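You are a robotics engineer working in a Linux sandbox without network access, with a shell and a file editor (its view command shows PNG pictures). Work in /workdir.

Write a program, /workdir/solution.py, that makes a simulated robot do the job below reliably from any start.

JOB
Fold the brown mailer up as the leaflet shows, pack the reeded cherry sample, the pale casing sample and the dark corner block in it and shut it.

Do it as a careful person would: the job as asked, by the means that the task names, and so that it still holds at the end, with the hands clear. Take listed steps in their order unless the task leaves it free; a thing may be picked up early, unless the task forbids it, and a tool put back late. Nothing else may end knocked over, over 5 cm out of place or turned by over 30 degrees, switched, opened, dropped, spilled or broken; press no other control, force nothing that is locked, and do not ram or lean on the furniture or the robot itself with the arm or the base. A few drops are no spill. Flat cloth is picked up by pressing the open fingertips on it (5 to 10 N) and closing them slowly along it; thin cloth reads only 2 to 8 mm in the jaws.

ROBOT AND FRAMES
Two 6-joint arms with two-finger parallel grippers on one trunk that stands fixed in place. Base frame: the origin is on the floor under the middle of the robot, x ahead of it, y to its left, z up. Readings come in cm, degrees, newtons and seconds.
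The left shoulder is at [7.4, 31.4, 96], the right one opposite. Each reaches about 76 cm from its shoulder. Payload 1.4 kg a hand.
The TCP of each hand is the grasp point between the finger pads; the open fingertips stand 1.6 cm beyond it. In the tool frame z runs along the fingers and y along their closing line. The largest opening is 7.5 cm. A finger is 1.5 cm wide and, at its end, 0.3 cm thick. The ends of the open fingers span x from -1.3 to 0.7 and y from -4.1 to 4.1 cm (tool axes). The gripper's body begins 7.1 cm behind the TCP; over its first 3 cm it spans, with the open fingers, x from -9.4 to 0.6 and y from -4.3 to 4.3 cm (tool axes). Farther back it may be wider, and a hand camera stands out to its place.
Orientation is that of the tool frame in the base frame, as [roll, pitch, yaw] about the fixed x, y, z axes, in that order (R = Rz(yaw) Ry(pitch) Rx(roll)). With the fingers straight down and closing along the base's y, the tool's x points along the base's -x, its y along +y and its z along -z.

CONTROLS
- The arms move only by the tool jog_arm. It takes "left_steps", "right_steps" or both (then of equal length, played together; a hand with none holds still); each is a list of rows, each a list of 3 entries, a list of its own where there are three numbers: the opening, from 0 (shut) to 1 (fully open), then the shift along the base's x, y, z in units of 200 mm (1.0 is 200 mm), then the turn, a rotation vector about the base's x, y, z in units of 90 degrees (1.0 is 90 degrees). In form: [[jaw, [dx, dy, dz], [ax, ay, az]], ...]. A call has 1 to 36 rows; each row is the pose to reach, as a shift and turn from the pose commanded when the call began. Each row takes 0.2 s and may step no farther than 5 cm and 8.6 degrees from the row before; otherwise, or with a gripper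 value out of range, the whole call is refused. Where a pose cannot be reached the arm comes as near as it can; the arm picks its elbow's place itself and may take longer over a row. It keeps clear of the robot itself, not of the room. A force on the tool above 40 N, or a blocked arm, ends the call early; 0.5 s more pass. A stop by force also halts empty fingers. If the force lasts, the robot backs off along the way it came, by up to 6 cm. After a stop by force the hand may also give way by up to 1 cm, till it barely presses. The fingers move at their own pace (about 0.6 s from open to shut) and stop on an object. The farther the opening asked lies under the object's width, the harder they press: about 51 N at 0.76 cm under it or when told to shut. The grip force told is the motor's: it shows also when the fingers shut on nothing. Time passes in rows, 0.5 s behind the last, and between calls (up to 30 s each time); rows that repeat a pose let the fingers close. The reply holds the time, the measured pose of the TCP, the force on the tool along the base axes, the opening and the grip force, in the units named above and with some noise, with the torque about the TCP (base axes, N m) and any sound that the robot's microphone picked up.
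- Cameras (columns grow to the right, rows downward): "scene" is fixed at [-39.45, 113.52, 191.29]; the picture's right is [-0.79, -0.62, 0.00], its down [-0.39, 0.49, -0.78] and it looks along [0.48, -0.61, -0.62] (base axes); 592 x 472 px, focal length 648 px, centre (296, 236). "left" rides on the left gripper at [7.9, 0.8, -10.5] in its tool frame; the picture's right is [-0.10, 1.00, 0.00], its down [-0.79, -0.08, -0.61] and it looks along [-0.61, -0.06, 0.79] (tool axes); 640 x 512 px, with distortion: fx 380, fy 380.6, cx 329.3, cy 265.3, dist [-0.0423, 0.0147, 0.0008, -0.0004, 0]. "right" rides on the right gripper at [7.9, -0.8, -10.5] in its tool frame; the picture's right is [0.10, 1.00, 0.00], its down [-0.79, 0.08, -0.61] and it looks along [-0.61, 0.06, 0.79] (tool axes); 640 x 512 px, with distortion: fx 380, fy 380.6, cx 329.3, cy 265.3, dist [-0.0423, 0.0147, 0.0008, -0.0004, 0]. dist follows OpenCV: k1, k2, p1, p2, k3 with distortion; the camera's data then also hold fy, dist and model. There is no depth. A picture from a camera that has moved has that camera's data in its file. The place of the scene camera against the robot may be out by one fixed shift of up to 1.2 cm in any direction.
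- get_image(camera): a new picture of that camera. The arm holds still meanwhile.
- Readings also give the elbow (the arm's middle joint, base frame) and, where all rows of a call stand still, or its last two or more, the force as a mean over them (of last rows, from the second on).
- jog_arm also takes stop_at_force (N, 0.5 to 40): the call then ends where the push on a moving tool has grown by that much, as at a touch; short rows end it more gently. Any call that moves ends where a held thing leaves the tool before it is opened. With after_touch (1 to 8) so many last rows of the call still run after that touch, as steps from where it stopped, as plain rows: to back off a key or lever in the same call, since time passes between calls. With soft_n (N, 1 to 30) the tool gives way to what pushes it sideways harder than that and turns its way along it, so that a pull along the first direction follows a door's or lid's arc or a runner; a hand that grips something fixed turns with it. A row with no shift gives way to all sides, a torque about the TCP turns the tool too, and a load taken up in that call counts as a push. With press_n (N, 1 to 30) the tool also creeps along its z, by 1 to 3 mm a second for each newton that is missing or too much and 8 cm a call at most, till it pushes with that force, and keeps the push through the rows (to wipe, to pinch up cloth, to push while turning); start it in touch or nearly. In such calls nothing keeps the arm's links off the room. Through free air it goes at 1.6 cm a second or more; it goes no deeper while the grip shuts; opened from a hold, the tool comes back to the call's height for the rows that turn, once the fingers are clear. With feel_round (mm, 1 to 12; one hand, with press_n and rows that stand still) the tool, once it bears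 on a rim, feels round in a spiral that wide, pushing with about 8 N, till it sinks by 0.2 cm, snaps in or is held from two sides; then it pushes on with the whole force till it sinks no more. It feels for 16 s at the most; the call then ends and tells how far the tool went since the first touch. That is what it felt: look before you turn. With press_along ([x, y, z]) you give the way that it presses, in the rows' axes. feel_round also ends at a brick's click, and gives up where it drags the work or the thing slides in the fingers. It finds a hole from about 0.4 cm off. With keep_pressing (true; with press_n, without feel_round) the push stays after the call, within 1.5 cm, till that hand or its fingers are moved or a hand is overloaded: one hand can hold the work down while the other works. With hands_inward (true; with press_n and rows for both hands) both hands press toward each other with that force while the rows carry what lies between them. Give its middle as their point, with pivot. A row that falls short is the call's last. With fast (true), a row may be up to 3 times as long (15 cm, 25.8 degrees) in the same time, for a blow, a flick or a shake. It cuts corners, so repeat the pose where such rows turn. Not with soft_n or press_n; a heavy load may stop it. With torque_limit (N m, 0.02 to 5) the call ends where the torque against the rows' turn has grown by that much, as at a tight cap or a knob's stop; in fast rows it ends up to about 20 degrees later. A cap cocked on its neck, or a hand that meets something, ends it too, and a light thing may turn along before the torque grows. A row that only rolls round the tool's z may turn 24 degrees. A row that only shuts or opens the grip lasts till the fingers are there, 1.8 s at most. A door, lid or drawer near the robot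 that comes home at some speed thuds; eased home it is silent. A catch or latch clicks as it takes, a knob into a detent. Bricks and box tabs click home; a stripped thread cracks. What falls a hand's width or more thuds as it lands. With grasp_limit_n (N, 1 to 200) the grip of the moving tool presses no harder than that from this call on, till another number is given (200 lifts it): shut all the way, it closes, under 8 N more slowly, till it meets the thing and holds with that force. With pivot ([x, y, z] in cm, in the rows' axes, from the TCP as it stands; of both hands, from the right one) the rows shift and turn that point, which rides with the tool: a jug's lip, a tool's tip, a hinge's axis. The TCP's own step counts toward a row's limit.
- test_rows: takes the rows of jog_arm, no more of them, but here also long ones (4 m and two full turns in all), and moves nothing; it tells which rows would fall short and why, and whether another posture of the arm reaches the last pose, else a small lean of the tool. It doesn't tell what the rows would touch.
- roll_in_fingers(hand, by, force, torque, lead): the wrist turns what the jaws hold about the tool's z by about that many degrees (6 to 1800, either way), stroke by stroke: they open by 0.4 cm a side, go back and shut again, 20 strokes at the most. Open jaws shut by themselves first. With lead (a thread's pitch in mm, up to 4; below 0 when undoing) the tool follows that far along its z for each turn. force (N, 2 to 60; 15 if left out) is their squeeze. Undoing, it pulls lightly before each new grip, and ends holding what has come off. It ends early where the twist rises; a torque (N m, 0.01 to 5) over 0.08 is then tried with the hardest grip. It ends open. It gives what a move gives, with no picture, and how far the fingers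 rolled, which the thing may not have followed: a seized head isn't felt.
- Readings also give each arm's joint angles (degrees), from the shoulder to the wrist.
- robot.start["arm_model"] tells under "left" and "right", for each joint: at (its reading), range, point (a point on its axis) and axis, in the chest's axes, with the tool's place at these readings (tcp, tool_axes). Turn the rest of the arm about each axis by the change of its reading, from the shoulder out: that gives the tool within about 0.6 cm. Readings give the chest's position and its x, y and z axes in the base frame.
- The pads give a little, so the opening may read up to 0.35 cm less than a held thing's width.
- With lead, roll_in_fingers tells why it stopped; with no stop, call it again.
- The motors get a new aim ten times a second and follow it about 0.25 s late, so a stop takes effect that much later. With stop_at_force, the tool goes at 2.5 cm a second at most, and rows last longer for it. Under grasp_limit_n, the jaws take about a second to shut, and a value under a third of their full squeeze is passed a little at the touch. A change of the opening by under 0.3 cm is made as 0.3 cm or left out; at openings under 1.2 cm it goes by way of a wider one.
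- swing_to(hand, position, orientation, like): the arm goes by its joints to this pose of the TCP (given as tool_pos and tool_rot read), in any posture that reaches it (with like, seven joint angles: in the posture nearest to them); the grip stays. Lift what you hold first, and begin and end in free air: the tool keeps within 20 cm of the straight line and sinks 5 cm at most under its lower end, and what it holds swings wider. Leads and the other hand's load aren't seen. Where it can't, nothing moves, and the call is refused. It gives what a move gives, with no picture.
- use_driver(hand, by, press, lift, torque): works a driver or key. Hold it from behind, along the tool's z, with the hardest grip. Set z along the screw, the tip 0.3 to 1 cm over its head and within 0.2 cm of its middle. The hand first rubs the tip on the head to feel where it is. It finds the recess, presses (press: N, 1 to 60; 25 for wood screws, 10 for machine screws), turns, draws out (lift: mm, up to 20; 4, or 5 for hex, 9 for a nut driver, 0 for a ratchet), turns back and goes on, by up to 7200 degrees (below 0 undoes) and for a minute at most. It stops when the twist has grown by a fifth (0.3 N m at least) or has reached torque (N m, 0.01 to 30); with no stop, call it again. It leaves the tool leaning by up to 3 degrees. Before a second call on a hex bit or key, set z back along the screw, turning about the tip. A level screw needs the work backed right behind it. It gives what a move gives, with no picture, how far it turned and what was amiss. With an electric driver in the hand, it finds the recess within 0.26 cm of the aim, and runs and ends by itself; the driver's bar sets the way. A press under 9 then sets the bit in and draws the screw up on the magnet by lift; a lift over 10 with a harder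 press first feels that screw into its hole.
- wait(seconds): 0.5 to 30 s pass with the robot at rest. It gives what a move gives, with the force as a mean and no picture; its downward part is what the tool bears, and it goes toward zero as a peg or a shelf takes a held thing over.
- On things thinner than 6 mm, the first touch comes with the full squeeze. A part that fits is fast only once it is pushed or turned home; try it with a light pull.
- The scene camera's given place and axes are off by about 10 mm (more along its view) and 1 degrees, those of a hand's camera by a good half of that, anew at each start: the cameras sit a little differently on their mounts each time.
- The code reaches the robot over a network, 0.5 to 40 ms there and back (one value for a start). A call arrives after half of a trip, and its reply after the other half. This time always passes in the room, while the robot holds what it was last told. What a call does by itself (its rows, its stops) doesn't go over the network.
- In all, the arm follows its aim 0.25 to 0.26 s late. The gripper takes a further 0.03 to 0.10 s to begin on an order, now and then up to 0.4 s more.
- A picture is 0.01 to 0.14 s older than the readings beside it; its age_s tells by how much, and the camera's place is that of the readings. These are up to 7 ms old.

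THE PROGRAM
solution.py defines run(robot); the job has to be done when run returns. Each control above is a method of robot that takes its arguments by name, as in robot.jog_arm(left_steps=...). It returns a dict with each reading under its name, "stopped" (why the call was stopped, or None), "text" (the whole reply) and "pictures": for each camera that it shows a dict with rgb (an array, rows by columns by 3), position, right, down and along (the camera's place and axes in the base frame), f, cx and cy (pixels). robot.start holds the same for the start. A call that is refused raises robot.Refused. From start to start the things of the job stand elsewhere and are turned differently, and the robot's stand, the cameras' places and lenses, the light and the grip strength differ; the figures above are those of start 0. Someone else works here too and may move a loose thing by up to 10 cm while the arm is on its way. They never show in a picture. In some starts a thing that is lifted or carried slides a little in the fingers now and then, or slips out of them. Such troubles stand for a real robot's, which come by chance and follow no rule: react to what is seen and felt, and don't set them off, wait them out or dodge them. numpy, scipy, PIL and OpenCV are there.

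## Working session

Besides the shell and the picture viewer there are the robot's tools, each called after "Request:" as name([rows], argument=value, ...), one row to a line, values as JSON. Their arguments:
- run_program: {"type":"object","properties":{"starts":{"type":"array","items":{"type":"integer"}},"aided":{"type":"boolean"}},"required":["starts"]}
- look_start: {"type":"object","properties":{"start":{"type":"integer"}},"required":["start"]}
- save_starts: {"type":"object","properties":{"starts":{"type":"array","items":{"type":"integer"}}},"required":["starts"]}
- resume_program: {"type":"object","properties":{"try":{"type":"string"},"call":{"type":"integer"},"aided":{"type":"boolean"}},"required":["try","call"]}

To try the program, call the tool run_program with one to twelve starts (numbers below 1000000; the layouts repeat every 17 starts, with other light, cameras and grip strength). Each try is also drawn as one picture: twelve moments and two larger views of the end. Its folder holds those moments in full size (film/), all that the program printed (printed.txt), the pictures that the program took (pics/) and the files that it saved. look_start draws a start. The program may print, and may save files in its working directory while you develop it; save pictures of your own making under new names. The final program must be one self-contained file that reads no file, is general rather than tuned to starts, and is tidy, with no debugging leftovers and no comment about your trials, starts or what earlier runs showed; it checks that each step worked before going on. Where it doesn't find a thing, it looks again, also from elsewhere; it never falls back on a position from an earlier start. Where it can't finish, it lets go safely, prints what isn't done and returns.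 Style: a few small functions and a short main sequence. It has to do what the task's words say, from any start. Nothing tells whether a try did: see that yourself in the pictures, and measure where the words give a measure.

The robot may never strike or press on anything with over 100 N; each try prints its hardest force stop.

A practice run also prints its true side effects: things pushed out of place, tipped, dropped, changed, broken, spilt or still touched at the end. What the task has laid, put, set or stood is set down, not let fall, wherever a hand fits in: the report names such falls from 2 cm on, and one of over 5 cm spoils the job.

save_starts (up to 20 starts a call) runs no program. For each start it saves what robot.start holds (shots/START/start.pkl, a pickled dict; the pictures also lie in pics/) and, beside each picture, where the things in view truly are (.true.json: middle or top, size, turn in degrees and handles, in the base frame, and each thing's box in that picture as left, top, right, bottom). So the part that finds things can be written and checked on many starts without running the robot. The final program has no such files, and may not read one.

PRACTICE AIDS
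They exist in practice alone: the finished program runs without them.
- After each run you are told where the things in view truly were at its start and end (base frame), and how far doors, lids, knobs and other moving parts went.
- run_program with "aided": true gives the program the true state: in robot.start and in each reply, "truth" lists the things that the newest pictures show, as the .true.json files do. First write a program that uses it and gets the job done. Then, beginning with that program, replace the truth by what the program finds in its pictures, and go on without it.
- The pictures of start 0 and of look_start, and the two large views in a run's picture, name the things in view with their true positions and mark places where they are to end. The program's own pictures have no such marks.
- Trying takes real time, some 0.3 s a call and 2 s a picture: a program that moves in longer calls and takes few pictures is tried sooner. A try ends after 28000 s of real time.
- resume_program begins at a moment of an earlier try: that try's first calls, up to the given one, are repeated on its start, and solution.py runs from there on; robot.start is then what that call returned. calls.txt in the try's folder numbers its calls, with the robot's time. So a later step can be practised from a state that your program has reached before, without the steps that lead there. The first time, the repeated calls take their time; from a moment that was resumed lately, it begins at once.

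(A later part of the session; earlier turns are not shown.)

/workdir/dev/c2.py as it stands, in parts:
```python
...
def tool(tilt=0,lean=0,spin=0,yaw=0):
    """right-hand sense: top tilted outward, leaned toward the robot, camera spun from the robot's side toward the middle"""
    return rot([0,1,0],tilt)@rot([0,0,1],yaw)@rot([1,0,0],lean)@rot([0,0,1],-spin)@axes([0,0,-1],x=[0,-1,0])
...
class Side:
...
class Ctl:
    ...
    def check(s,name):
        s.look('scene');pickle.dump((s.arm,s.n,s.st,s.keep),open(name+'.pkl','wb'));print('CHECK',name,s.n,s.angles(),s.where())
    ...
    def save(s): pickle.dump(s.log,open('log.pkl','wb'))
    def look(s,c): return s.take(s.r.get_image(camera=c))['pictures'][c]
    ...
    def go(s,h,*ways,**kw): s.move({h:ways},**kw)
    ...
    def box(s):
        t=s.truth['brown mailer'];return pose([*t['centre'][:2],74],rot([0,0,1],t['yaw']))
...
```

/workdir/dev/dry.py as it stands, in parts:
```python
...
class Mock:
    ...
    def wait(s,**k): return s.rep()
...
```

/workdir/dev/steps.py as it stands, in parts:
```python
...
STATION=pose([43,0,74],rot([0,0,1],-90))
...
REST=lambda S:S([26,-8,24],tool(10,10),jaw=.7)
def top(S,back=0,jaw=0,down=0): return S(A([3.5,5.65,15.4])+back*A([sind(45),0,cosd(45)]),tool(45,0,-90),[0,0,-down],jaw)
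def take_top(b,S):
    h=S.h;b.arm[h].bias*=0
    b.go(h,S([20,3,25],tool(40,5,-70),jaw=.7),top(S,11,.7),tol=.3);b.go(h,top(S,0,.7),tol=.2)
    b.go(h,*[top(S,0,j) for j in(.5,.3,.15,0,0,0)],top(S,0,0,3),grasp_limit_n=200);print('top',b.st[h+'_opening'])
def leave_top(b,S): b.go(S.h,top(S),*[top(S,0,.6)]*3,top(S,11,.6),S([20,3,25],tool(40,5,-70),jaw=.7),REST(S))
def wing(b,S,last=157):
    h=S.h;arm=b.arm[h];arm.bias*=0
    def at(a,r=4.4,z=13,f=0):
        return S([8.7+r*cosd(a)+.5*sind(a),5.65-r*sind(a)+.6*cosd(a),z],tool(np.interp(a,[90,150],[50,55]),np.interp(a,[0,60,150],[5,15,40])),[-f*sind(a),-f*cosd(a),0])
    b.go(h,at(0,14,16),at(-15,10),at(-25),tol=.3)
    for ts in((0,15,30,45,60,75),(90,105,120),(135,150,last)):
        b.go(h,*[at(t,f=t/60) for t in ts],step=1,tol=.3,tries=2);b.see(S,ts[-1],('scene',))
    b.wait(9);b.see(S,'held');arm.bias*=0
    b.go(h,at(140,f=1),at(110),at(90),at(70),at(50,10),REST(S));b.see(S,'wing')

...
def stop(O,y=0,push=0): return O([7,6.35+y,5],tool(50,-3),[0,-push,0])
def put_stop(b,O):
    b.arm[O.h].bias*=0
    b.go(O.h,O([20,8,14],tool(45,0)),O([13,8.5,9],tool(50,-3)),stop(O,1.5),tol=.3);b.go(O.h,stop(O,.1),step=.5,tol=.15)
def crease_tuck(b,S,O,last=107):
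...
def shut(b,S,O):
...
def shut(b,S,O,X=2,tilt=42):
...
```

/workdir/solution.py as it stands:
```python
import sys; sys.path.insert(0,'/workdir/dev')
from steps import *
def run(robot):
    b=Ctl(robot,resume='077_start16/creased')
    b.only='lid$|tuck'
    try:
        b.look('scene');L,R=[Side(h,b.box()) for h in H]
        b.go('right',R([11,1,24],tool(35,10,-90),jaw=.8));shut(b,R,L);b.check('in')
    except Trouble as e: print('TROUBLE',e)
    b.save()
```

```bash
cd /workdir
ls runs/076_start16 runs/077_start16; cat runs/077_start16/solution.py 2>/dev/null; cat runs/076_start16/printed.txt | cut -c1-150;  cat runs/077_start16/printed.txt | cut -c1-150
```

```text
runs/076_start16:
calls.txt
film
film.png
log.pkl
pics
printed.txt
solution.py
w1.pkl
w2.pkl

runs/077_start16:
calls.txt
creased.pkl
film
film.png
log.pkl
pics
printed.txt
solution.py
import sys; sys.path.insert(0,'/workdir/dev')
from steps import *
def run(robot):
    b=Ctl(robot,resume='076_start16/w2')
    try:
        b.look('scene');L,R=[Side(h,STATION) for h in H]
        b.go('right',top(R,0,0,0),step=.5,tol=.2);b.look('scene');L,R=[Side(h,b.box()) for h in H];print(b.where())
        put_stop(b,L);b.see(L,'stop');crease_tuck(b,R,L);b.check('creased')
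    except Trouble as e: print('TROUBLE',e)
    b.save()
top 0.2
#392 75 r [ 9.9  1.2 13. ] e [-0.4 -0.4  0. ] F [ 1 -3  0] bw=90 lbe=90 lwt=82 rbe=90 riw=95 rlw=79 row=90 rwt=84 box[43.6, -1.2, 74.1] y-89 t0
#396 120 r [ 6.7  1.8 13.3] e [-0.2  0.3  0.3] F [ 1 -1  0] bw=90 lbe=90 lwt=82 rbe=90 riw=95 rlw=125 row=90 rwt=84 box[43.7, -1.3, 74.1] y-88 t0
#400 165 r [ 5.1  5.  13.4] e [0.5 1.  0.4] F [ 0 -2  2] bw=90 lbe=90 lwt=82 rbe=90 riw=95 rlw=165 row=90 rwt=84 box[44.9, -1.3, 74.2] y-86 t0
#404 held r [ 5.1  5.  13.4] e [0.5 1.  0.4] F [ 0 -2  1] bw=90 fw=89 liw=97 lwt=82 rbe=90 rfe=90 riw=95 rlw=165 row=90 rwt=84 box[44.9, -1.3, 74.2] y
#408 wing r [26.1 -8.3 24. ] e [ 0.1 -0.3 -0. ] F [-1  0 -2] bw=90 fw=89 liw=97 low=90 lwt=82 riw=95 rlw=97 rwt=84 box[44.8, -1.3, 74.1] y-86 t0
CHECK w1 410 liw=97 low=90 lwt=82 rfe=90 riw=95 rlw=97 row=90 rwt=84 box[44.8, -1.3, 74.1] y-87 t0
  near right 0.0 [  1.  33.  59.  80.  51. -67.]
top 0.2
#419 75 l [10.   1.1 13.1] e [-0.3 -0.5  0.1] F [ 3 -5  0] bw=90 liw=97 llw=79 low=90 lwt=83 riw=95 rlw=97 row=90 rwt=84 box[44.2, -1.3, 74.1] y-85 t0
#423 120 l [ 6.8  2.  13.4] e [-0.1  0.5  0.4] F [1 0 0] bw=90 liw=97 llw=125 low=90 lwt=83 riw=95 rlw=97 row=90 rwt=84 box[44.3, -1.3, 74.2] y-86 t0
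#427 165 l [ 5.1  5.1 13.6] e [0.5 1.2 0.6] F [-1  1 -1] bw=90 liw=97 llw=165 low=90 lwt=83 riw=95 rlw=97 row=90 rwt=84 box[45.7, -1.3, 74.2] y-88 t0
#431 held l [ 5.   5.1 13.6] e [0.5 1.2 0.6] F [ 0  0 -2] bw=90 fw=90 liw=97 llw=165 low=90 lwt=83 riw=95 rlw=97 row=90 rwt=84 box[45.7, -1.3, 74.2] y
#435 wing l [26.1 -8.1 24.1] e [ 0.1 -0.1  0.1] F [0 1 0] bw=90 fw=90 liw=97 llw=96 low=90 lwt=83 riw=95 rlw=97 row=90 rwt=84 box[45.6, -1.3, 74.1] y-
CHECK w2 436 bw=90 fw=90 liw=97 llw=96 lwt=83 riw=95 rlw=97 row=90 rwt=84 box[45.6, -1.3, 74.1] y-88 t0
box[43.0, 0.0, 74.2] y-90 t0
#447 stop l [7.  6.5 4.9] e [ 0.   0.  -0.1] F [ 0 -2  0] bw=90 liw=97 llw=96 low=90 lwt=83 rbe=90 riw=95 rlw=97 rwt=84 box[42.9, 0.1, 74.2] y-90 t0
tuck 0.2
#453 60 r [ 3.4  3.2 18.9] e [-0.1 -0.  -0.1] F [-1  1  2] bw=90 fw=90 liw=97 llw=96 low=90 lwt=83 riw=95 rlw=97 rwt=84 tf=57 box[43.2, 0.3, 74.2] y-8
#455 90 r [ 3.3  4.8 17.7] e [-0.2 -0.1 -0.1] F [ 2 -3  6] bw=90 fw=90 liw=97 llw=96 low=90 lwt=83 l=-4 riw=95 rlw=97 rwt=84 tf=86 box[43.3, 0.3, 74.4
  near right 0.22 [ 34.  30. 146. -84.  79. -85.]
  near right 0.53 [ 34.  31. 145. -84.  79. -87.]
#459 107 r [ 3.   5.9 17.5] e [-0.5 -0.2  0.5] F [ 0 -1  6] bw=90 liw=97 llw=96 low=90 lwt=83 l=-6 rbe=90 riw=95 rlw=97 rwt=84 tf=96 box[43.4, 0.2, 74
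#463 held r [ 3.   5.9 17.5] e [-0.5 -0.2  0.5] F [ 0 -2  4] bw=90 lfe=90 liw=97 llw=96 low=90 lwt=83 l=-6 riw=95 rlw=97 rwt=84 tf=97 box[43.3, 0.2, 7
  near right 0.22 [ 34.  30. 146. -84.  79. -85.]
#467 creased r [ 8.4 -0.7 21.2] e [-0.   0.1  0.1] F [-2  2  0] bw=90 fw=90 lbe=90 lfe=90 liw=97 llw=96 low=90 lwt=83 rlw=97 tf=57 box[43.6, 0.3, 74.1
CHECK creased 468 bw=90 fw=90 lbe=90 lfe=90 liw=97 llw=96 low=90 lwt=83 rlw=97 tf=57 box[43.6, 0.3, 74.1] y-88 t0
```

```bash
cd /workdir; sed -i 's/def wing(b,S,last=157)/def wing(b,S,last=146)/; s/(135,150,last)):/(135,last)):/; s/b.go(h,at(140,f=1),at(110)/b.go(h,at(130,f=1),at(110)/; s/b.go(h,\*\[at(t,f=t\/60) for t in ts\],step=1,tol=.3,tries=2);b.see(S,ts\[-1\],(.scene.,))/b.go(h,*[at(t,f=t\/60) for t in ts],step=1,tol=.3,tries=2)/' dev/steps.py
cat > solution.py <<'E'
import sys; sys.path.insert(0,'/workdir/dev')
from steps import *
def run(robot):
    b=Ctl(robot,resume='074_start16/packed')
    b.only='lid|tuck'
    def sides(): b.look('scene');return [Side(h,b.box()) for h in H]
    try:
        L,R=sides();take_top(b,L);L,R=sides();wing(b,R);leave_top(b,L)
        L,R=sides();take_top(b,R);L,R=sides();wing(b,L)
        b.go('right',top(Side('right',STATION)),step=.5,tol=.2);L,R=sides()
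        put_stop(b,L);crease_tuck(b,R,L);b.check('creased');L,R=sides()
        b.go('right',R([11,1,24],tool(35,10,-90),jaw=.8));shut(b,R,L)
        b.go('left',stop(L,1.5),L([13,8.5,9],tool(50,-3)),REST(L));b.wait(10);b.check('in')
    except Trouble as e: print('TROUBLE',e)
    b.save()
E
python dev/dry.py 074_start16/packed 2>&1 | cut -c1-150 | tail
```

```text
top 5.3
  near right 0.0 [  1.  29.  65.  77.  51. -66.]
top 5.24
tuck 5.24
  near right 0.18 [ 30.  31. 145. -84.  73. -85.]
  near right 0.48 [ 29.  33. 144. -84.  73. -88.]
  near right 0.18 [ 30.  31. 145. -84.  73. -85.]
dry done
```

Request:
resume_program(try="074_start16", call=383, aided=true)

```text
start 16: the program ran to its end; ended at 732 s after 128 calls; force stops 0; side effects: none; picture: runs/084_start16/film.png
truly, at the start (base frame, cm): brown mailer middle [41.6, -4.5, 74.1], turned -86.0 degrees; reeded cherry sample middle [33.2, 26.8, 74.9], turned 104.0 degrees; brown mailer inside top [42.0, -4.5, 74.3], turned -86.0 degrees; pale casing sample middle [57.8, 17.8, 74.9], turned -105.0 degrees; dark corner block middle [48.6, -40.5, 74.9], turned -137.0 degrees; brown mailer right front ear middle [33.8, -17.1, 74.1], turned to -0.0 degrees (shut 90.0, open 0.0); brown mailer right outer wall middle [42.5, -17.5, 74.1], turned to -0.0 degrees (shut 90.0, open 0.0); brown mailer right wall top middle [42.8, -20.9, 74.1], turned to 0.0 degrees (shut 90.0, open 0.0); brown mailer right inner wall middle [43.1, -24.4, 74.1], turned to 0.0 degrees (shut 90.0, open 0.0); brown mailer front wall middle [32.8, -5.2, 74.1], turned to 0.0 degrees (shut 90.0, open 0.0); brown mailer right back ear middle [51.1, -15.8, 74.1], turned to 0.0 degrees (shut 90.0, open 0.0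); brown mailer left front ear middle [32.0, 6.8, 74.1], turned to -0.0 degrees (shut 90.0, open 0.0); brown mailer left inner wall middle [40.1, 15.4, 74.1], turned to 0.0 degrees (shut 90.0, open 0.0); brown mailer left wall top middle [40.3, 11.9, 74.1], turned to 0.0 degrees (shut 90.0, open 0.0); brown mailer left outer wall middle [40.6, 8.5, 74.1], turned to -0.0 degrees (shut 90.0, open 0.0); brown mailer back wall middle [50.4, -3.8, 74.1], turned to -0.0 degrees (shut 90.0, open 0.0)
truly, at the end (base frame, cm): brown mailer middle [43.4, -0.5, 74.1], turned -85.0 degrees; reeded cherry sample middle [43.3, -0.2, 75.2], turned 95.0 degrees; brown mailer inside top [43.8, -0.5, 74.3], turned -85.0 degrees; dark corner block middle [44.1, -6.4, 75.2], turned -81.0 degrees; brown mailer right wall top middle [44.3, -10.0, 80.5], turned to 84.7 degrees (shut 90.0, open 0.0); brown mailer left wall top middle [42.5, 8.9, 80.5], turned to 82.9 degrees (shut 90.0, open 0.0); brown mailer right outer wall middle [44.3, -10.4, 77.3], turned to 89.6 degrees (shut 90.0, open 0.0); brown mailer left outer wall middle [42.5, 9.3, 77.3], turned to 89.6 degrees (shut 90.0, open 0.0); brown mailer right lid wing middle [44.3, -9.2, 77.9], turned to 89.1 degrees (shut 90.0, open 0.0); brown mailer right inner wall middle [44.3, -9.6, 77.4], turned to 94.6 degrees (shut 90.0, open 0.0); brown mailer left lid wing middle [42.7, 8.2, 77.9], turned to 89.1 degrees (shut 90.0, open 0.0); brown mailer left inner wall middle [42.6, 8.6, 77.4], turned to 96.4 degrees (shut 90.0, open 0.0); brown mailer right back ear middle [47.4, -9.7, 77.1], turned to 89.5 degrees (shut 90.0, open 0.0); brown mailer lid middle [43.5, -0.5, 80.2], turned to 91.5 degrees (shut 90.0, open 0.0); brown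 mailer front wall middle [37.8, -1.1, 77.3], turned to 89.4 degrees (shut 90.0, open 0.0); brown mailer tuck flap middle [38.1, -1.0, 77.2], turned to 88.1 degrees (shut 90.0, open 0.0)
truly, parts that move: brown mailer right front ear turns from 90 (shut) to 0 (open) degrees: -0 at the start, -0 to 89.5 on the way, 89.5 at the end; brown mailer right outer wall turns from 90 (shut) to 0 (open) degrees: -0 at the start, -0 to 89.6 on the way, 89.6 at the end; brown mailer right wall top turns from 90 (shut) to 0 (open) degrees: 0 at the start, 0 to 84.7 on the way, 84.7 at the end; brown mailer right inner wall turns from 90 (shut) to 0 (open) degrees: 0 at the start, 0 to 95 on the way, 94.6 at the end; brown mailer front wall turns from 90 (shut) to 0 (open) degrees: 0 at the start, 0 to 89.6 on the way, 89.4 at the end; brown mailer right back ear turns from 90 (shut) to 0 (open) degrees: 0 at the start, 0 to 89.5 on the way, 89.5 at the end; brown mailer left front ear turns from 90 (shut) to 0 (open) degrees: -0 at the start, -0 to 89.5 on the way, 89.5 at the end; brown mailer left inner wall turns from 90 (shut) to 0 (open) degrees: 0 at the start, 0 to 96.9 on the way, 96.4 at the end
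 13. ] e [-0.2 -0.2 -0. ] F [ 1 -1  2] rlw=149 box[43.6, -1.2, 74.1] y-88 t0
#401 wing r [26.  -8.1 24. ] e [-0.  -0.1 -0. ] F [ 0  1 -2] rlw=88 box[43.6, -1.2, 74.1] y-88 t0
  near right 0.0 [  1.  29.  64.  78.  51. -67.]
top 0.2
#418 held l [ 5.3  2.5 12.9] e [-0.1 -0.1 -0.1] F [ 1 -1  3] llw=144 rlw=88 box[43.5, -1.4, 74.2] y-86 t0
#422 wing l [26.1 -8.  24. ] e [ 0.1 -0.  -0. ] F [ 0 -1 -2] llw=85 rlw=88 box[43.5, -1.4, 74.1] y-86 t0
tuck 0.2
#434 60 r [ 3.5  3.2 18.8] e [-0.  -0.1 -0.1] F [ 3 -4  4] llw=85 l=2 rlw=88 tf=57 box[43.1, -0.2, 74.1] y-87 t0
#437 90 r [ 3.4  4.7 17.9] e [-0.1 -0.2  0.1] F [ 2 -3  0] llw=85 l=-4 rlw=88 tf=85 box[43.2, -0.2, 74.4] y-87 t3
  near right 0.22 [ 33.  30. 146. -84.  77. -85.]
  near right 0.53 [ 33.  31. 145. -84.  77. -88.]
#441 107 r [ 3.   5.9 17.5] e [-0.5 -0.2  0.5] F [-1 -2  3] llw=85 l=-6 rlw=88 tf=97 box[43.4, -0.2, 74.8] y-86 t5
#445 held r [ 3.1  5.9 17.5] e [-0.4 -0.2  0.5] F [-1 -1  3] llw=85 l=-6 rlw=88 tf=97 box[43.4, -0.3, 74.8] y-86 t5
  near right 0.22 [ 33.  30. 146. -84.  77. -85.]
#449 creased r [ 8.3 -1.  21.2] e [-0.1 -0.1  0.1] F [-3  4 -1] llw=85 rlw=88 tf=57 box[43.5, -0.1, 74.1] y-86 t0
CHECK creased 450 llw=85 rlw=88 tf=57 box[43.5, -0.1, 74.1] y-86 t0
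#461 tuck 5.98 1.0 r [ 1.9  1.5 16.6] e [-0.1 -0.3  0.2] F [ 0 -1  8] llw=85 l=12 rlw=88 tf=90 box[43.4, -0.1, 74.1] y-86 t0
#469 20 3.74 2.2 r [ 2.1 -1.2 14.3] e [ 0.1 -0.2 -0.3] F [-2  3  1] llw=85 l=19 rlw=88 tf=112 box[43.3, -0.2, 74.1] y-86 t0
#476 40 3.74 1.7 r [ 2.2 -3.5 11.6] e [ 0.2 -0.1 -0.3] F [-1  2  3] llw=88 l=38 rlw=88 tf=113 box[43.3, -0.5, 74.1] y-87 t0
#479 52 3.77 3.1 r [ 2.1 -4.3  9.9] e [ 0.1  0.  -0. ] F [0 1 3] llw=88 l=49 rlw=88 tf=113 box[43.4, -0.4, 74.1] y-87 t0
#486 60 3.81 1.5 r [ 2.2 -4.9  8.1] e [ 0.2 -0.3 -0.4] F [ 1 -1  0] llw=88 l=62 rlw=88 tf=106 box[43.6, -0.4, 74.1] y-85 t0
#493 68 4.08 0.3 r [ 2.2 -4.8  6.9] e [ 0.2  0.1 -0.1] F [ 0  0 -2] llw=89 l=68 rlw=89 tf=104 box[44.1, -0.2, 74.1] y-81 t0
CHECK entry 494 llw=89 l=68 rlw=89 tf=104 box[44.1, -0.2, 74.1] y-81 t0
#499 open 6.02 1.0 r [ 1.9 -2.2  9.4] e [-0.1  0.2  0.1] F [ 2 -2  3] llw=89 l=69 rlw=89 tf=104 box[43.8, -0.2, 74.1] y-82 t0
#504 down 5.98 0.0 r [ 2.5 -3.8  5.9] e [ 0.5 -1.  -0.6] F [ 2 -1  9] llw=89 l=92 rlw=89 tf=88 box[43.4, -0.6, 74.1] y-85 t0
#508 free 5.41 0.1 r [26.  -8.  23.9] e [ 0.  -0.  -0.1] F [ 0 -5 -3] llw=89 l=92 rlw=89 tf=88 box[43.4, -0.5, 74.1] y-85 t0
CHECK in 511 llw=89 l=92 rlw=89 tf=88 box[43.4, -0.5, 74.1] y-85 t0
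```

View /workdir/runs/084_start16/film.png

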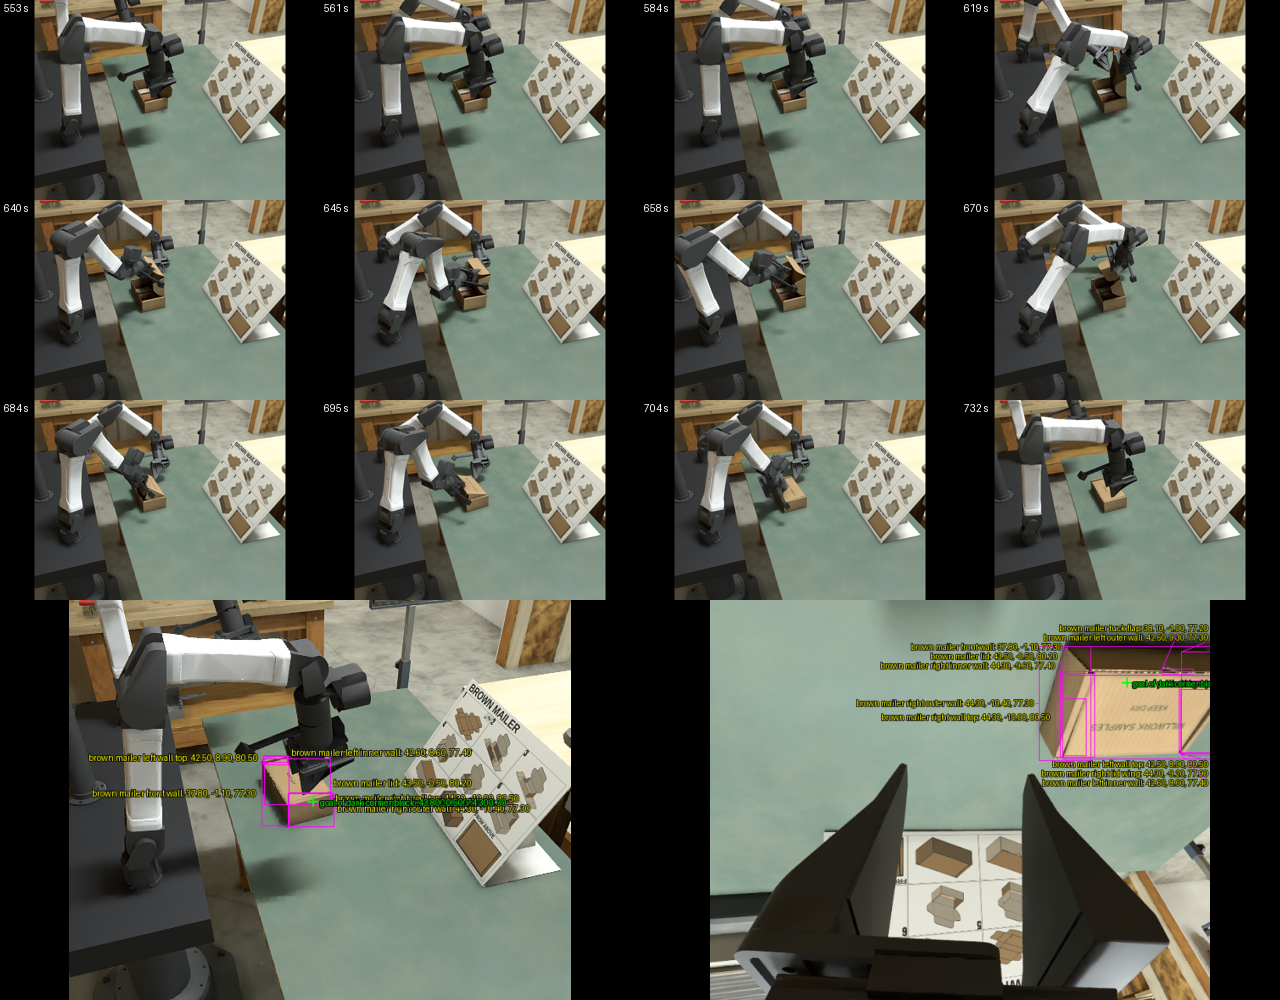

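```bash
cd /workdir; cp dev/steps.py dev/steps_v1.py; cat dev/vis.py; cat tmp/cal3.py; ls shots/0 shots/0/pics; ls runs/006_start16/pics; cat runs/006_start16/solution.py
```

```text
from lib import *
from scipy.optimize import least_squares
from scipy.ndimage import map_coordinates
HALF=[(0,-10.9),(.55,-11.05),(.92,-11.45),(1.05,-11.95),(9.5,-11.95),(9.5,-11.75),(12.3,-11.6),(14.75,-10.1),(14.75,-6.4),(14.35,-5.98),(14.35,-5.78),(16.13,-5.78),(16.13,-5.35),(23,-5.05),(23,-4),(23.25,-3.9),(23.25,-2),(23,-1.9),(23,1.9),(23.25,2),(23.25,3.9),(23,4),(23,5.05),(16.13,5.35),(16.13,5.78),(14.35,5.78),(14.35,5.98),(14.75,6.4),(14.75,10.1),(12.3,11.6),(9.5,11.75),(9.5,12.4),(11,13.1),(12.1,14),(13,15.1),(14.15,17),(14.15,20.4),(8.7,22.15),(8.7,22.93),(8.2,22.93),(8.2,26.5),(7.93,27.5),(7.2,28.23),(6.2,28.5),(0,28.5)]
SLOT=[(8.9,1.75),(8.9,4.15),(9.4,4.15),(9.4,1.75),(8.9,1.75)]
def samples(step=.5):
    P=[];N=[];S=[];k=0
    for poly in (HALF,SLOT,[(x,-y) for x,y in SLOT[::-1]]):
        for a,b in zip(A(poly[:-1],float),A(poly[1:],float)):
            l=np.linalg.norm(b-a);k+=1
            if l<.55: continue
            d=(b-a)/l;n=max(1,int(l/step))
            for t in (np.arange(n)+.5)/n:
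                p=a+d*l*t
                for s in (1,-1): P.append([s*p[0],p[1],.3]);N.append([s*d[1],-d[0],0]);S.append(k)
    return A(P),A(N),A(S)
def cardness(rgb):
    f=rgb.astype(np.float32);g=cv2.GaussianBlur(f,(0,0),2)[::4,::4].reshape(-1,3)
    g=g[g.sum(1)>150];ch=np.log(g[:,0]+1)-np.log(g[:,1]+1);tab=np.median(g[ch<np.percentile(ch,8)],0)
    f=f/tab;return f[...,0]-.5*(f[...,1]+f[...,2]),f.mean(2)
def dT(x): return pose(x[:3],Ro.from_rotvec(np.radians(x[3:6])).as_matrix())
def edges(c,card,lum,T,P,N,r):
    u=project(c,P,T);n=project(c,P+.05*N,T)-u
    t=project(c,P+.05*np.cross([0,0,1],N),T)-u;m=np.stack([t[:,1],-t[:,0]],1);m/=np.linalg.norm(m,axis=1)[:,None];m*=np.sign((m*n).sum(1))[:,None]
    s=np.arange(-r-2,r+2.1,.5);q=u[:,None]+m[:,None]*s[None,:,None]
    v=map_coordinates(card,[q[...,1],q[...,0]],order=1,cval=np.nan);l=map_coordinates(lum,[q[...,1],q[...,0]],order=1,cval=np.nan)
    g=np.nan_to_num(v[:,:-4]-v[:,4:]);sc=s[2:-2]
    far=np.minimum(np.arange(g.shape[1])+12,len(s)-1);g=g*(np.nan_to_num(l[:,far])>.4)
    k=np.argmax(g*np.exp(-.5*(sc/r)**2),1);k=np.clip(k,1,g.shape[1]-2);i=np.arange(len(P))
    a,b,d=g[i,k-1],g[i,k],g[i,k+1];off=sc[k]+.5*np.clip(.5*(a-d)/np.minimum(a-2*b+d,-1e-6),-1,1)
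    ok=(b>.12)&(app(inv(T),P)[:,2]>3)
    return u+m*off[:,None],m,ok
def fit(c,T,P,N,rs=(40,30,20,12,8,5,3,3)):
    card,lum=cardness(c['rgb']);card=cv2.GaussianBlur(card,(0,0),.8)
    for r in rs:
        e,m,ok=edges(c,card,lum,T,P,N,r)
        f=lambda x:np.r_[((project(c,P[ok],T@dT(x))-e[ok])*m[ok]).sum(1),x*(r/8 if r>10 else .02)]
        res=least_squares(f,np.zeros(6),loss='cauchy',f_scale=max(.7,r/6));T=T@dT(res.x)
    return T,e,m,ok,f(res.x)[:-6]
def apex(rgb,u,v,r=24):
    """top of a dark finger near (u,v)"""
    u,v=int(u),int(v);g=rgb[v-r:v+r+14,u-r-10:u+r+10].astype(np.float32).mean(2)
    lo=np.percentile(g[-8:],25);hi=np.percentile(g[:12],30)
    if hi<lo*1.5+8: return None
    dark=(g<(lo+hi)/2).astype(np.uint8);dark=cv2.morphologyEx(dark,cv2.MORPH_OPEN,np.ones((3,3),np.uint8))
    n,lab=cv2.connectedComponents(dark);k=np.bincount(lab[-1],minlength=n)[1:]
    if not len(k) or k.max()==0: return None
    m=lab==k.argmax()+1;top=np.nonzero(m.any(1))[0][0]
    if top<4 or top>len(g)-12: return None
    x=int(np.nonzero(m[top+2])[0].mean())
    if x<10 or x>g.shape[1]-11: return None
    w=g[top-3:top+8,x-10:x+11];bg=np.median(w[0]);fg=np.median(w[7:,9:12]);d=np.clip((bg-w)/(bg-fg),0,1);d[d<.12]=0
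    if d[0].sum()>1.5 or d[7].sum()>17: return None
    return A([u-r-10+x-10+(d[3:7].sum(0)@np.arange(21))/d[3:7].sum(),v-r+top-3+6.5-d[:7,8:13].mean(1).sum()])
import sys; sys.path.insert(0,'/workdir/dev')
from vis import *
O=pickle.load(open('tmp/cal1.pkl','rb'))
c=load('runs/004_start16/pics/003_right');a16=apex(c['rgb'],217,212)
TIP={('006_start16','left'):[(212.82,226.93),(315.73,217.56),(422.78,209.37)],('006_start13','left'):[(217.96,226.54),(329.53,215.3),(445.13,204.71)],
('006_start16','right'):[a16,(329.63,215.23),(439.98,224.75)],('006_start13','right'):[(233.11,211.1),(342.46,219.08),(447.97,227.72)]}
K=list(TIP);DS=[[o for o in O if (o['run'],o['h'])==k] for k in K]
for D in DS:
    for o in D: o['qm']=ik(o['h'],o['meas'],o['q'])[0]
def one(x,g,D,k):
    h=k[1];M=CAM[h]@dT(x[6:12]);r=[]
    for o in D:
        T=inv(o['B'])@pose(x[12:15])@fk(h,o['qm']+x[:6]);d=inv(o['T']@inv(M))@T;r.append(np.r_[d[:3,3],rvec(d[:3,:3])*.5])
    t=project(D[0]['c'],A([[g[0],-g[2],g[1]],[g[0],0,g[1]],[g[0],g[2],g[1]]]),M)-A(TIP[k])
    return np.r_[np.ravel(r),t.ravel()*.5,x[:6]*.01,x[6:9]*.05,x[9:12]*.05,x[12:]*.02],A(r),t
def res(X): return np.concatenate([one(X[3+15*i:18+15*i],X[:3],DS[i],K[i])[0] for i in range(4)])
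sp=np.zeros((len(res(np.r_[.5,1.6,3.85,np.zeros(60)])),63));sp[:,:3]=1;n=0
for i in range(4):
    m=len(DS[i])*6+21;sp[n:n+m,3+15*i:18+15*i]=1;n+=m
X=np.r_[.5,1.6,3.85,np.zeros(60)]
for it in range(8):
    r=res(X);J=np.zeros((len(r),63))
    for j in range(18):
        d=np.zeros(63);idx=[j] if j<3 else [j+15*i for i in range(4)];d[idx]=1e-3;col=(res(X+d)-r)/1e-3
        for i in idx: J[:,i]=col*sp[:,i]
    w=1/(1+(r/.3)**2)**.25;X=X-np.linalg.lstsq(J*w[:,None],r*w,rcond=None)[0]
print(X[:3]);cal={}
for i,k in enumerate(K):
    x=X[3+15*i:18+15*i];_,r,t=one(x,X[:3],DS[i],k);print(k,x,r.std(0),t.ravel());cal[int(k[0][-2:]),k[1]]=x
    E=A([(pose(x[12:15])@fk(k[1],o['qm']+x[:6]))[:3,3]-o['meas'][:3,3] for o in DS[i]]);print('  tcp err',E.mean(0),E.std(0))
pickle.dump(cal,open('dev/cal.pkl','wb'))
shots/0:
pics
start.pkl

shots/0/pics:
000_left.json
000_left.png
000_left.true.json
000_right.json
000_right.png
000_right.true.json
000_scene.json
000_scene.png
000_scene.true.json
000_left.json
000_left.png
000_right.json
000_right.png
000_scene.json
000_scene.png
004_left.json
004_left.png
006_left.json
006_left.png
009_left.json
009_left.png
011_left.json
011_left.png
017_left.json
017_left.png
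019_left.json
019_left.png
022_left.json
022_left.png
024_left.json
024_left.png
027_left.json
027_left.png
032_left.json
032_left.png
035_left.json
035_left.png
037_left.json
037_left.png
040_left.json
040_left.png
042_left.json
042_left.png
047_left.json
047_left.png
050_left.json
050_left.png
052_left.json
052_left.png
055_left.json
055_left.png
057_left.json
057_left.png
063_left.json
063_left.png
065_left.json
065_left.png
068_left.json
068_left.png
070_left.json
070_left.png
073_left.json
073_left.png
078_left.json
078_left.png
081_left.json
081_left.png
083_left.json
083_left.png
085_left.json
085_left.png
088_left.json
088_left.png
093_left.json
093_left.png
097_right.json
097_right.png
100_right.json
100_right.png
102_right.json
102_right.png
104_right.json
104_right.png
110_right.json
110_right.png
113_right.json
113_right.png
115_right.json
115_right.png
118_right.json
118_right.png
120_right.json
120_right.png
125_right.json
125_right.png
128_right.json
128_right.png
130_right.json
130_right.png
132_right.json
132_right.png
135_right.json
135_right.png
140_right.json
140_right.png
143_right.json
143_right.png
145_right.json
145_right.png
147_right.json
147_right.png
150_right.json
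150_right.png
155_right.json
155_right.png
157_right.json
157_right.png
160_right.json
160_right.png
162_right.json
162_right.png
164_right.json
164_right.png
169_right.json
169_right.png
172_right.json
172_right.png
174_right.json
174_right.png
176_right.json
176_right.png
178_right.json
178_right.png
184_right.json
184_right.png
import sys; sys.path.insert(0,'/workdir/dev')
from lib import *
def run(robot):
    b=Bot(robot);B=b.box();rng=np.random.default_rng(1)
    park={'left':pose([24,45,100],DOWN),'right':pose([24,-45,100],DOWN)}
    b.both([park['left']],[park['right']],jl=0,jr=0)
    for h in H:
        s=1 if h=='left' else -1;n=0
        while n<24:
            p=A([rng.uniform(30,46),B[1,3]+rng.uniform(-12,12),rng.uniform(83,98)])
            az=np.degrees(np.arctan2(p[1]-30*s,p[0]-6))
            R=rot([0,0,1],az)@rot([0,1,0],rng.uniform(-30,10))@rot([1,0,0],rng.uniform(-30,30))@rot([0,0,1],rng.uniform(-100,100))@DOWN
            T=pose(p,R);q,e=ik(h,T);C=T@CAM[h]
            hit=C[:3,3]+C[:3,2]*(74-C[2,3])/C[2,2];l=app(inv(B),hit)
            if e>.05 or q[2]<45 or abs(q[3])>80 or abs(q[5])>110 or C[2,2]>-.55 or abs(l[0])>14 or not -8<l[1]<18: continue
            b.go(h,T,hold=2,step=4);b.look(h);n+=1
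            if n%4==0:
                for k in range(4):
                    T=pose(T[:3,3]+rng.normal(size=3)*.7,rot(rng.normal(size=3),2)@T[:3,:3]);b.go(h,T,hold=1)
                b.look(h)
        b.go(h,park[h])
    b.save()
```

```bash
cd /workdir; ls -l --time-style=full-iso runs/084_start16/ runs/083_start16/ | cut -c30-; ls -l --time-style=full-iso solution.py; ls runs/084_start16/pics/*.png | wc -l; head -5 runs/084_start16/calls.txt | cut -c1-200; cat shots/0/pics/000_scene.true.json | head -c 2500; python - <<'E'
import cv2,numpy as np
T=[cv2.resize(cv2.imread(f'/workdir/shots/{i}/pics/000_scene.png'),(444,354),interpolation=cv2.INTER_AREA) for i in range(17)]
for i,t in enumerate(T): cv2.putText(t,str(i),(4,20),0,.7,(0,255,255),2)
T+=[T[0]*0]*3
cv2.imwrite('/workdir/tmp/m.png',np.vstack([np.hstack(T[i:i+4]) for i in range(0,20,4)]))
E
```

```text
706 1970-01-01 00:00:00.000000000 +0000 calls.txt
494 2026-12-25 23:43:22.304910737 +0000 entry.pkl
096 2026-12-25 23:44:18.034752169 +0000 film
299 1970-01-01 00:00:00.000000000 +0000 film.png
494 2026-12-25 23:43:51.582554418 +0000 in.pkl
698 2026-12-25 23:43:51.582753357 +0000 log.pkl
096 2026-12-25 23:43:51.571991045 +0000 pics
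096 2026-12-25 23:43:51.582554418 +0000 printed.txt
358 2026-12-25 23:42:32.648088758 +0000 solution.py



385 1970-01-01 00:00:00.000000000 +0000 calls.txt
460 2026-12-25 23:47:45.992119875 +0000 creased.pkl
460 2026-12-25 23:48:35.873850143 +0000 entry.pkl
096 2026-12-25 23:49:25.566738358 +0000 film
686 1970-01-01 00:00:00.000000000 +0000 film.png
460 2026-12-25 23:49:05.584873293 +0000 in.pkl
218 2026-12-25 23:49:05.586739255 +0000 log.pkl
096 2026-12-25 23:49:05.571298821 +0000 pics
530 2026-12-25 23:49:05.584873293 +0000 printed.txt
721 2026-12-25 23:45:24.665619240 +0000 solution.py
-rw-r--r-- 1 agent agent 721 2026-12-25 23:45:12.774749710 +0000 solution.py
49
1 4.0 s jog_arm
2 5.2 s jog_arm
3 10.3 s jog_arm
4 12.0 s jog_arm
5 13.8 s jog_arm
{"time_s": 0.0, "things": [{"name": "brown mailer", "centre": [46.9, 10.9, 74.1], "size": [19.6, 11.3, 0.3], "yaw": 51.0, "tilt": 0, "foot_top_z": [74.0, 74.3], "box": [241, 259, 316, 293]}, {"name": "reeded cherry sample", "centre": [43.7, 41.3, 74.9], "size": [4.4, 7.5, 1.8], "yaw": 103.0, "tilt": 0, "foot_top_z": [74.0, 75.8], "box": [188, 334, 225, 359]}, {"name": "brown mailer inside", "top": [46.5, 11.2, 74.3], "size": [15.2, 8.6], "yaw": 51.0}, {"name": "pale casing sample", "centre": [63.0, 39.2, 74.9], "size": [4.4, 7.5, 1.8], "yaw": 153.0, "tilt": 0, "foot_top_z": [74.0, 75.8], "box": [142, 297, 175, 319]}, {"name": "dark corner block", "centre": [49.8, -39.2, 74.9], "size": [4.6, 4.6, 1.8], "yaw": 45.0, "tilt": 0, "foot_top_z": [74.0, 75.8]}, {"name": "brown mailer left inner wall", "centre": [34.4, -4.6, 74.1], "handles": [[32.9, -6.4, 74.1]], "moves": "turns", "axis": [-0.78, 0.63, 0.0], "pivot": [36.3, -2.2, 74.1], "now": 0.0, "shut_open": [90.0, 0.0], "box": [330, 254, 347, 281]}, {"name": "brown mailer left wall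 top", "centre": [36.5, -1.9, 74.1], "moves": "turns", "axis": [-0.78, 0.63, 0.0], "pivot": [36.8, -1.6, 74.1], "now": 0.0, "shut_open": [90.0, 0.0], "box": [328, 256, 340, 282]}, {"name": "brown mailer left outer wall", "centre": [38.7, 0.8, 74.1], "moves": "turns", "axis": [-0.78, 0.63, 0.0], "pivot": [40.7, 3.3, 74.1], "now": -0.0, "shut_open": [90.0, 0.0], "box": [306, 256, 339, 286]}, {"name": "brown mailer left back ear", "centre": [32.6, 7.0, 74.1], "handles": [[31.7, 5.2, 74.1]], "moves": "turns", "axis": [-0.78, 0.63, 0.0], "pivot": [34.0, 9.1, 74.1], "now": 0.0, "shut_open": [90.0, 0.0], "box": [315, 284, 338, 301]}, {"name": "brown mailer left lid wing", "centre": [26.3, 13.3, 74.1], "handles": [[24.0, 12.2, 74.1]], "moves": "turns", "axis": [-0.78, 0.63, 0.0], "pivot": [27.9, 15.0, 74.1], "now": 0.0, "shut_open": [90.0, 0.0], "box": [318, 302, 343, 329]}, {"name": "brown mailer left front ear", "centre": [46.1, -3.8, 74.1], "handles": [[44.6, -5.1, 74.1]], "moves": "turns", "axis": [-0.78, 0.63, 0.0], "pivot": [47.8, -2.0, 74.1], "now": -0.0, "shut_open": [90.0, 0.0], "box": [299, 246, 322, 259]}, {"name": "brown mailer back wall", "centre": [40.0, 16.5, 74.1], "moves": "turns", "axis": [0.63, 0.78, 0.0], "pivot": [42.5, 14.5, 74.1], "now": -0.0, "shut_open": [90.0, 0.0], "box": [263, 286, 321, 310]}, {"name": "brown mailer lid", "centre": [33.3, 21.9, 74.1], "moves": "turns", "axis": [0.63, 0.78, 0.0], "pivot": [37.5, 18
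```

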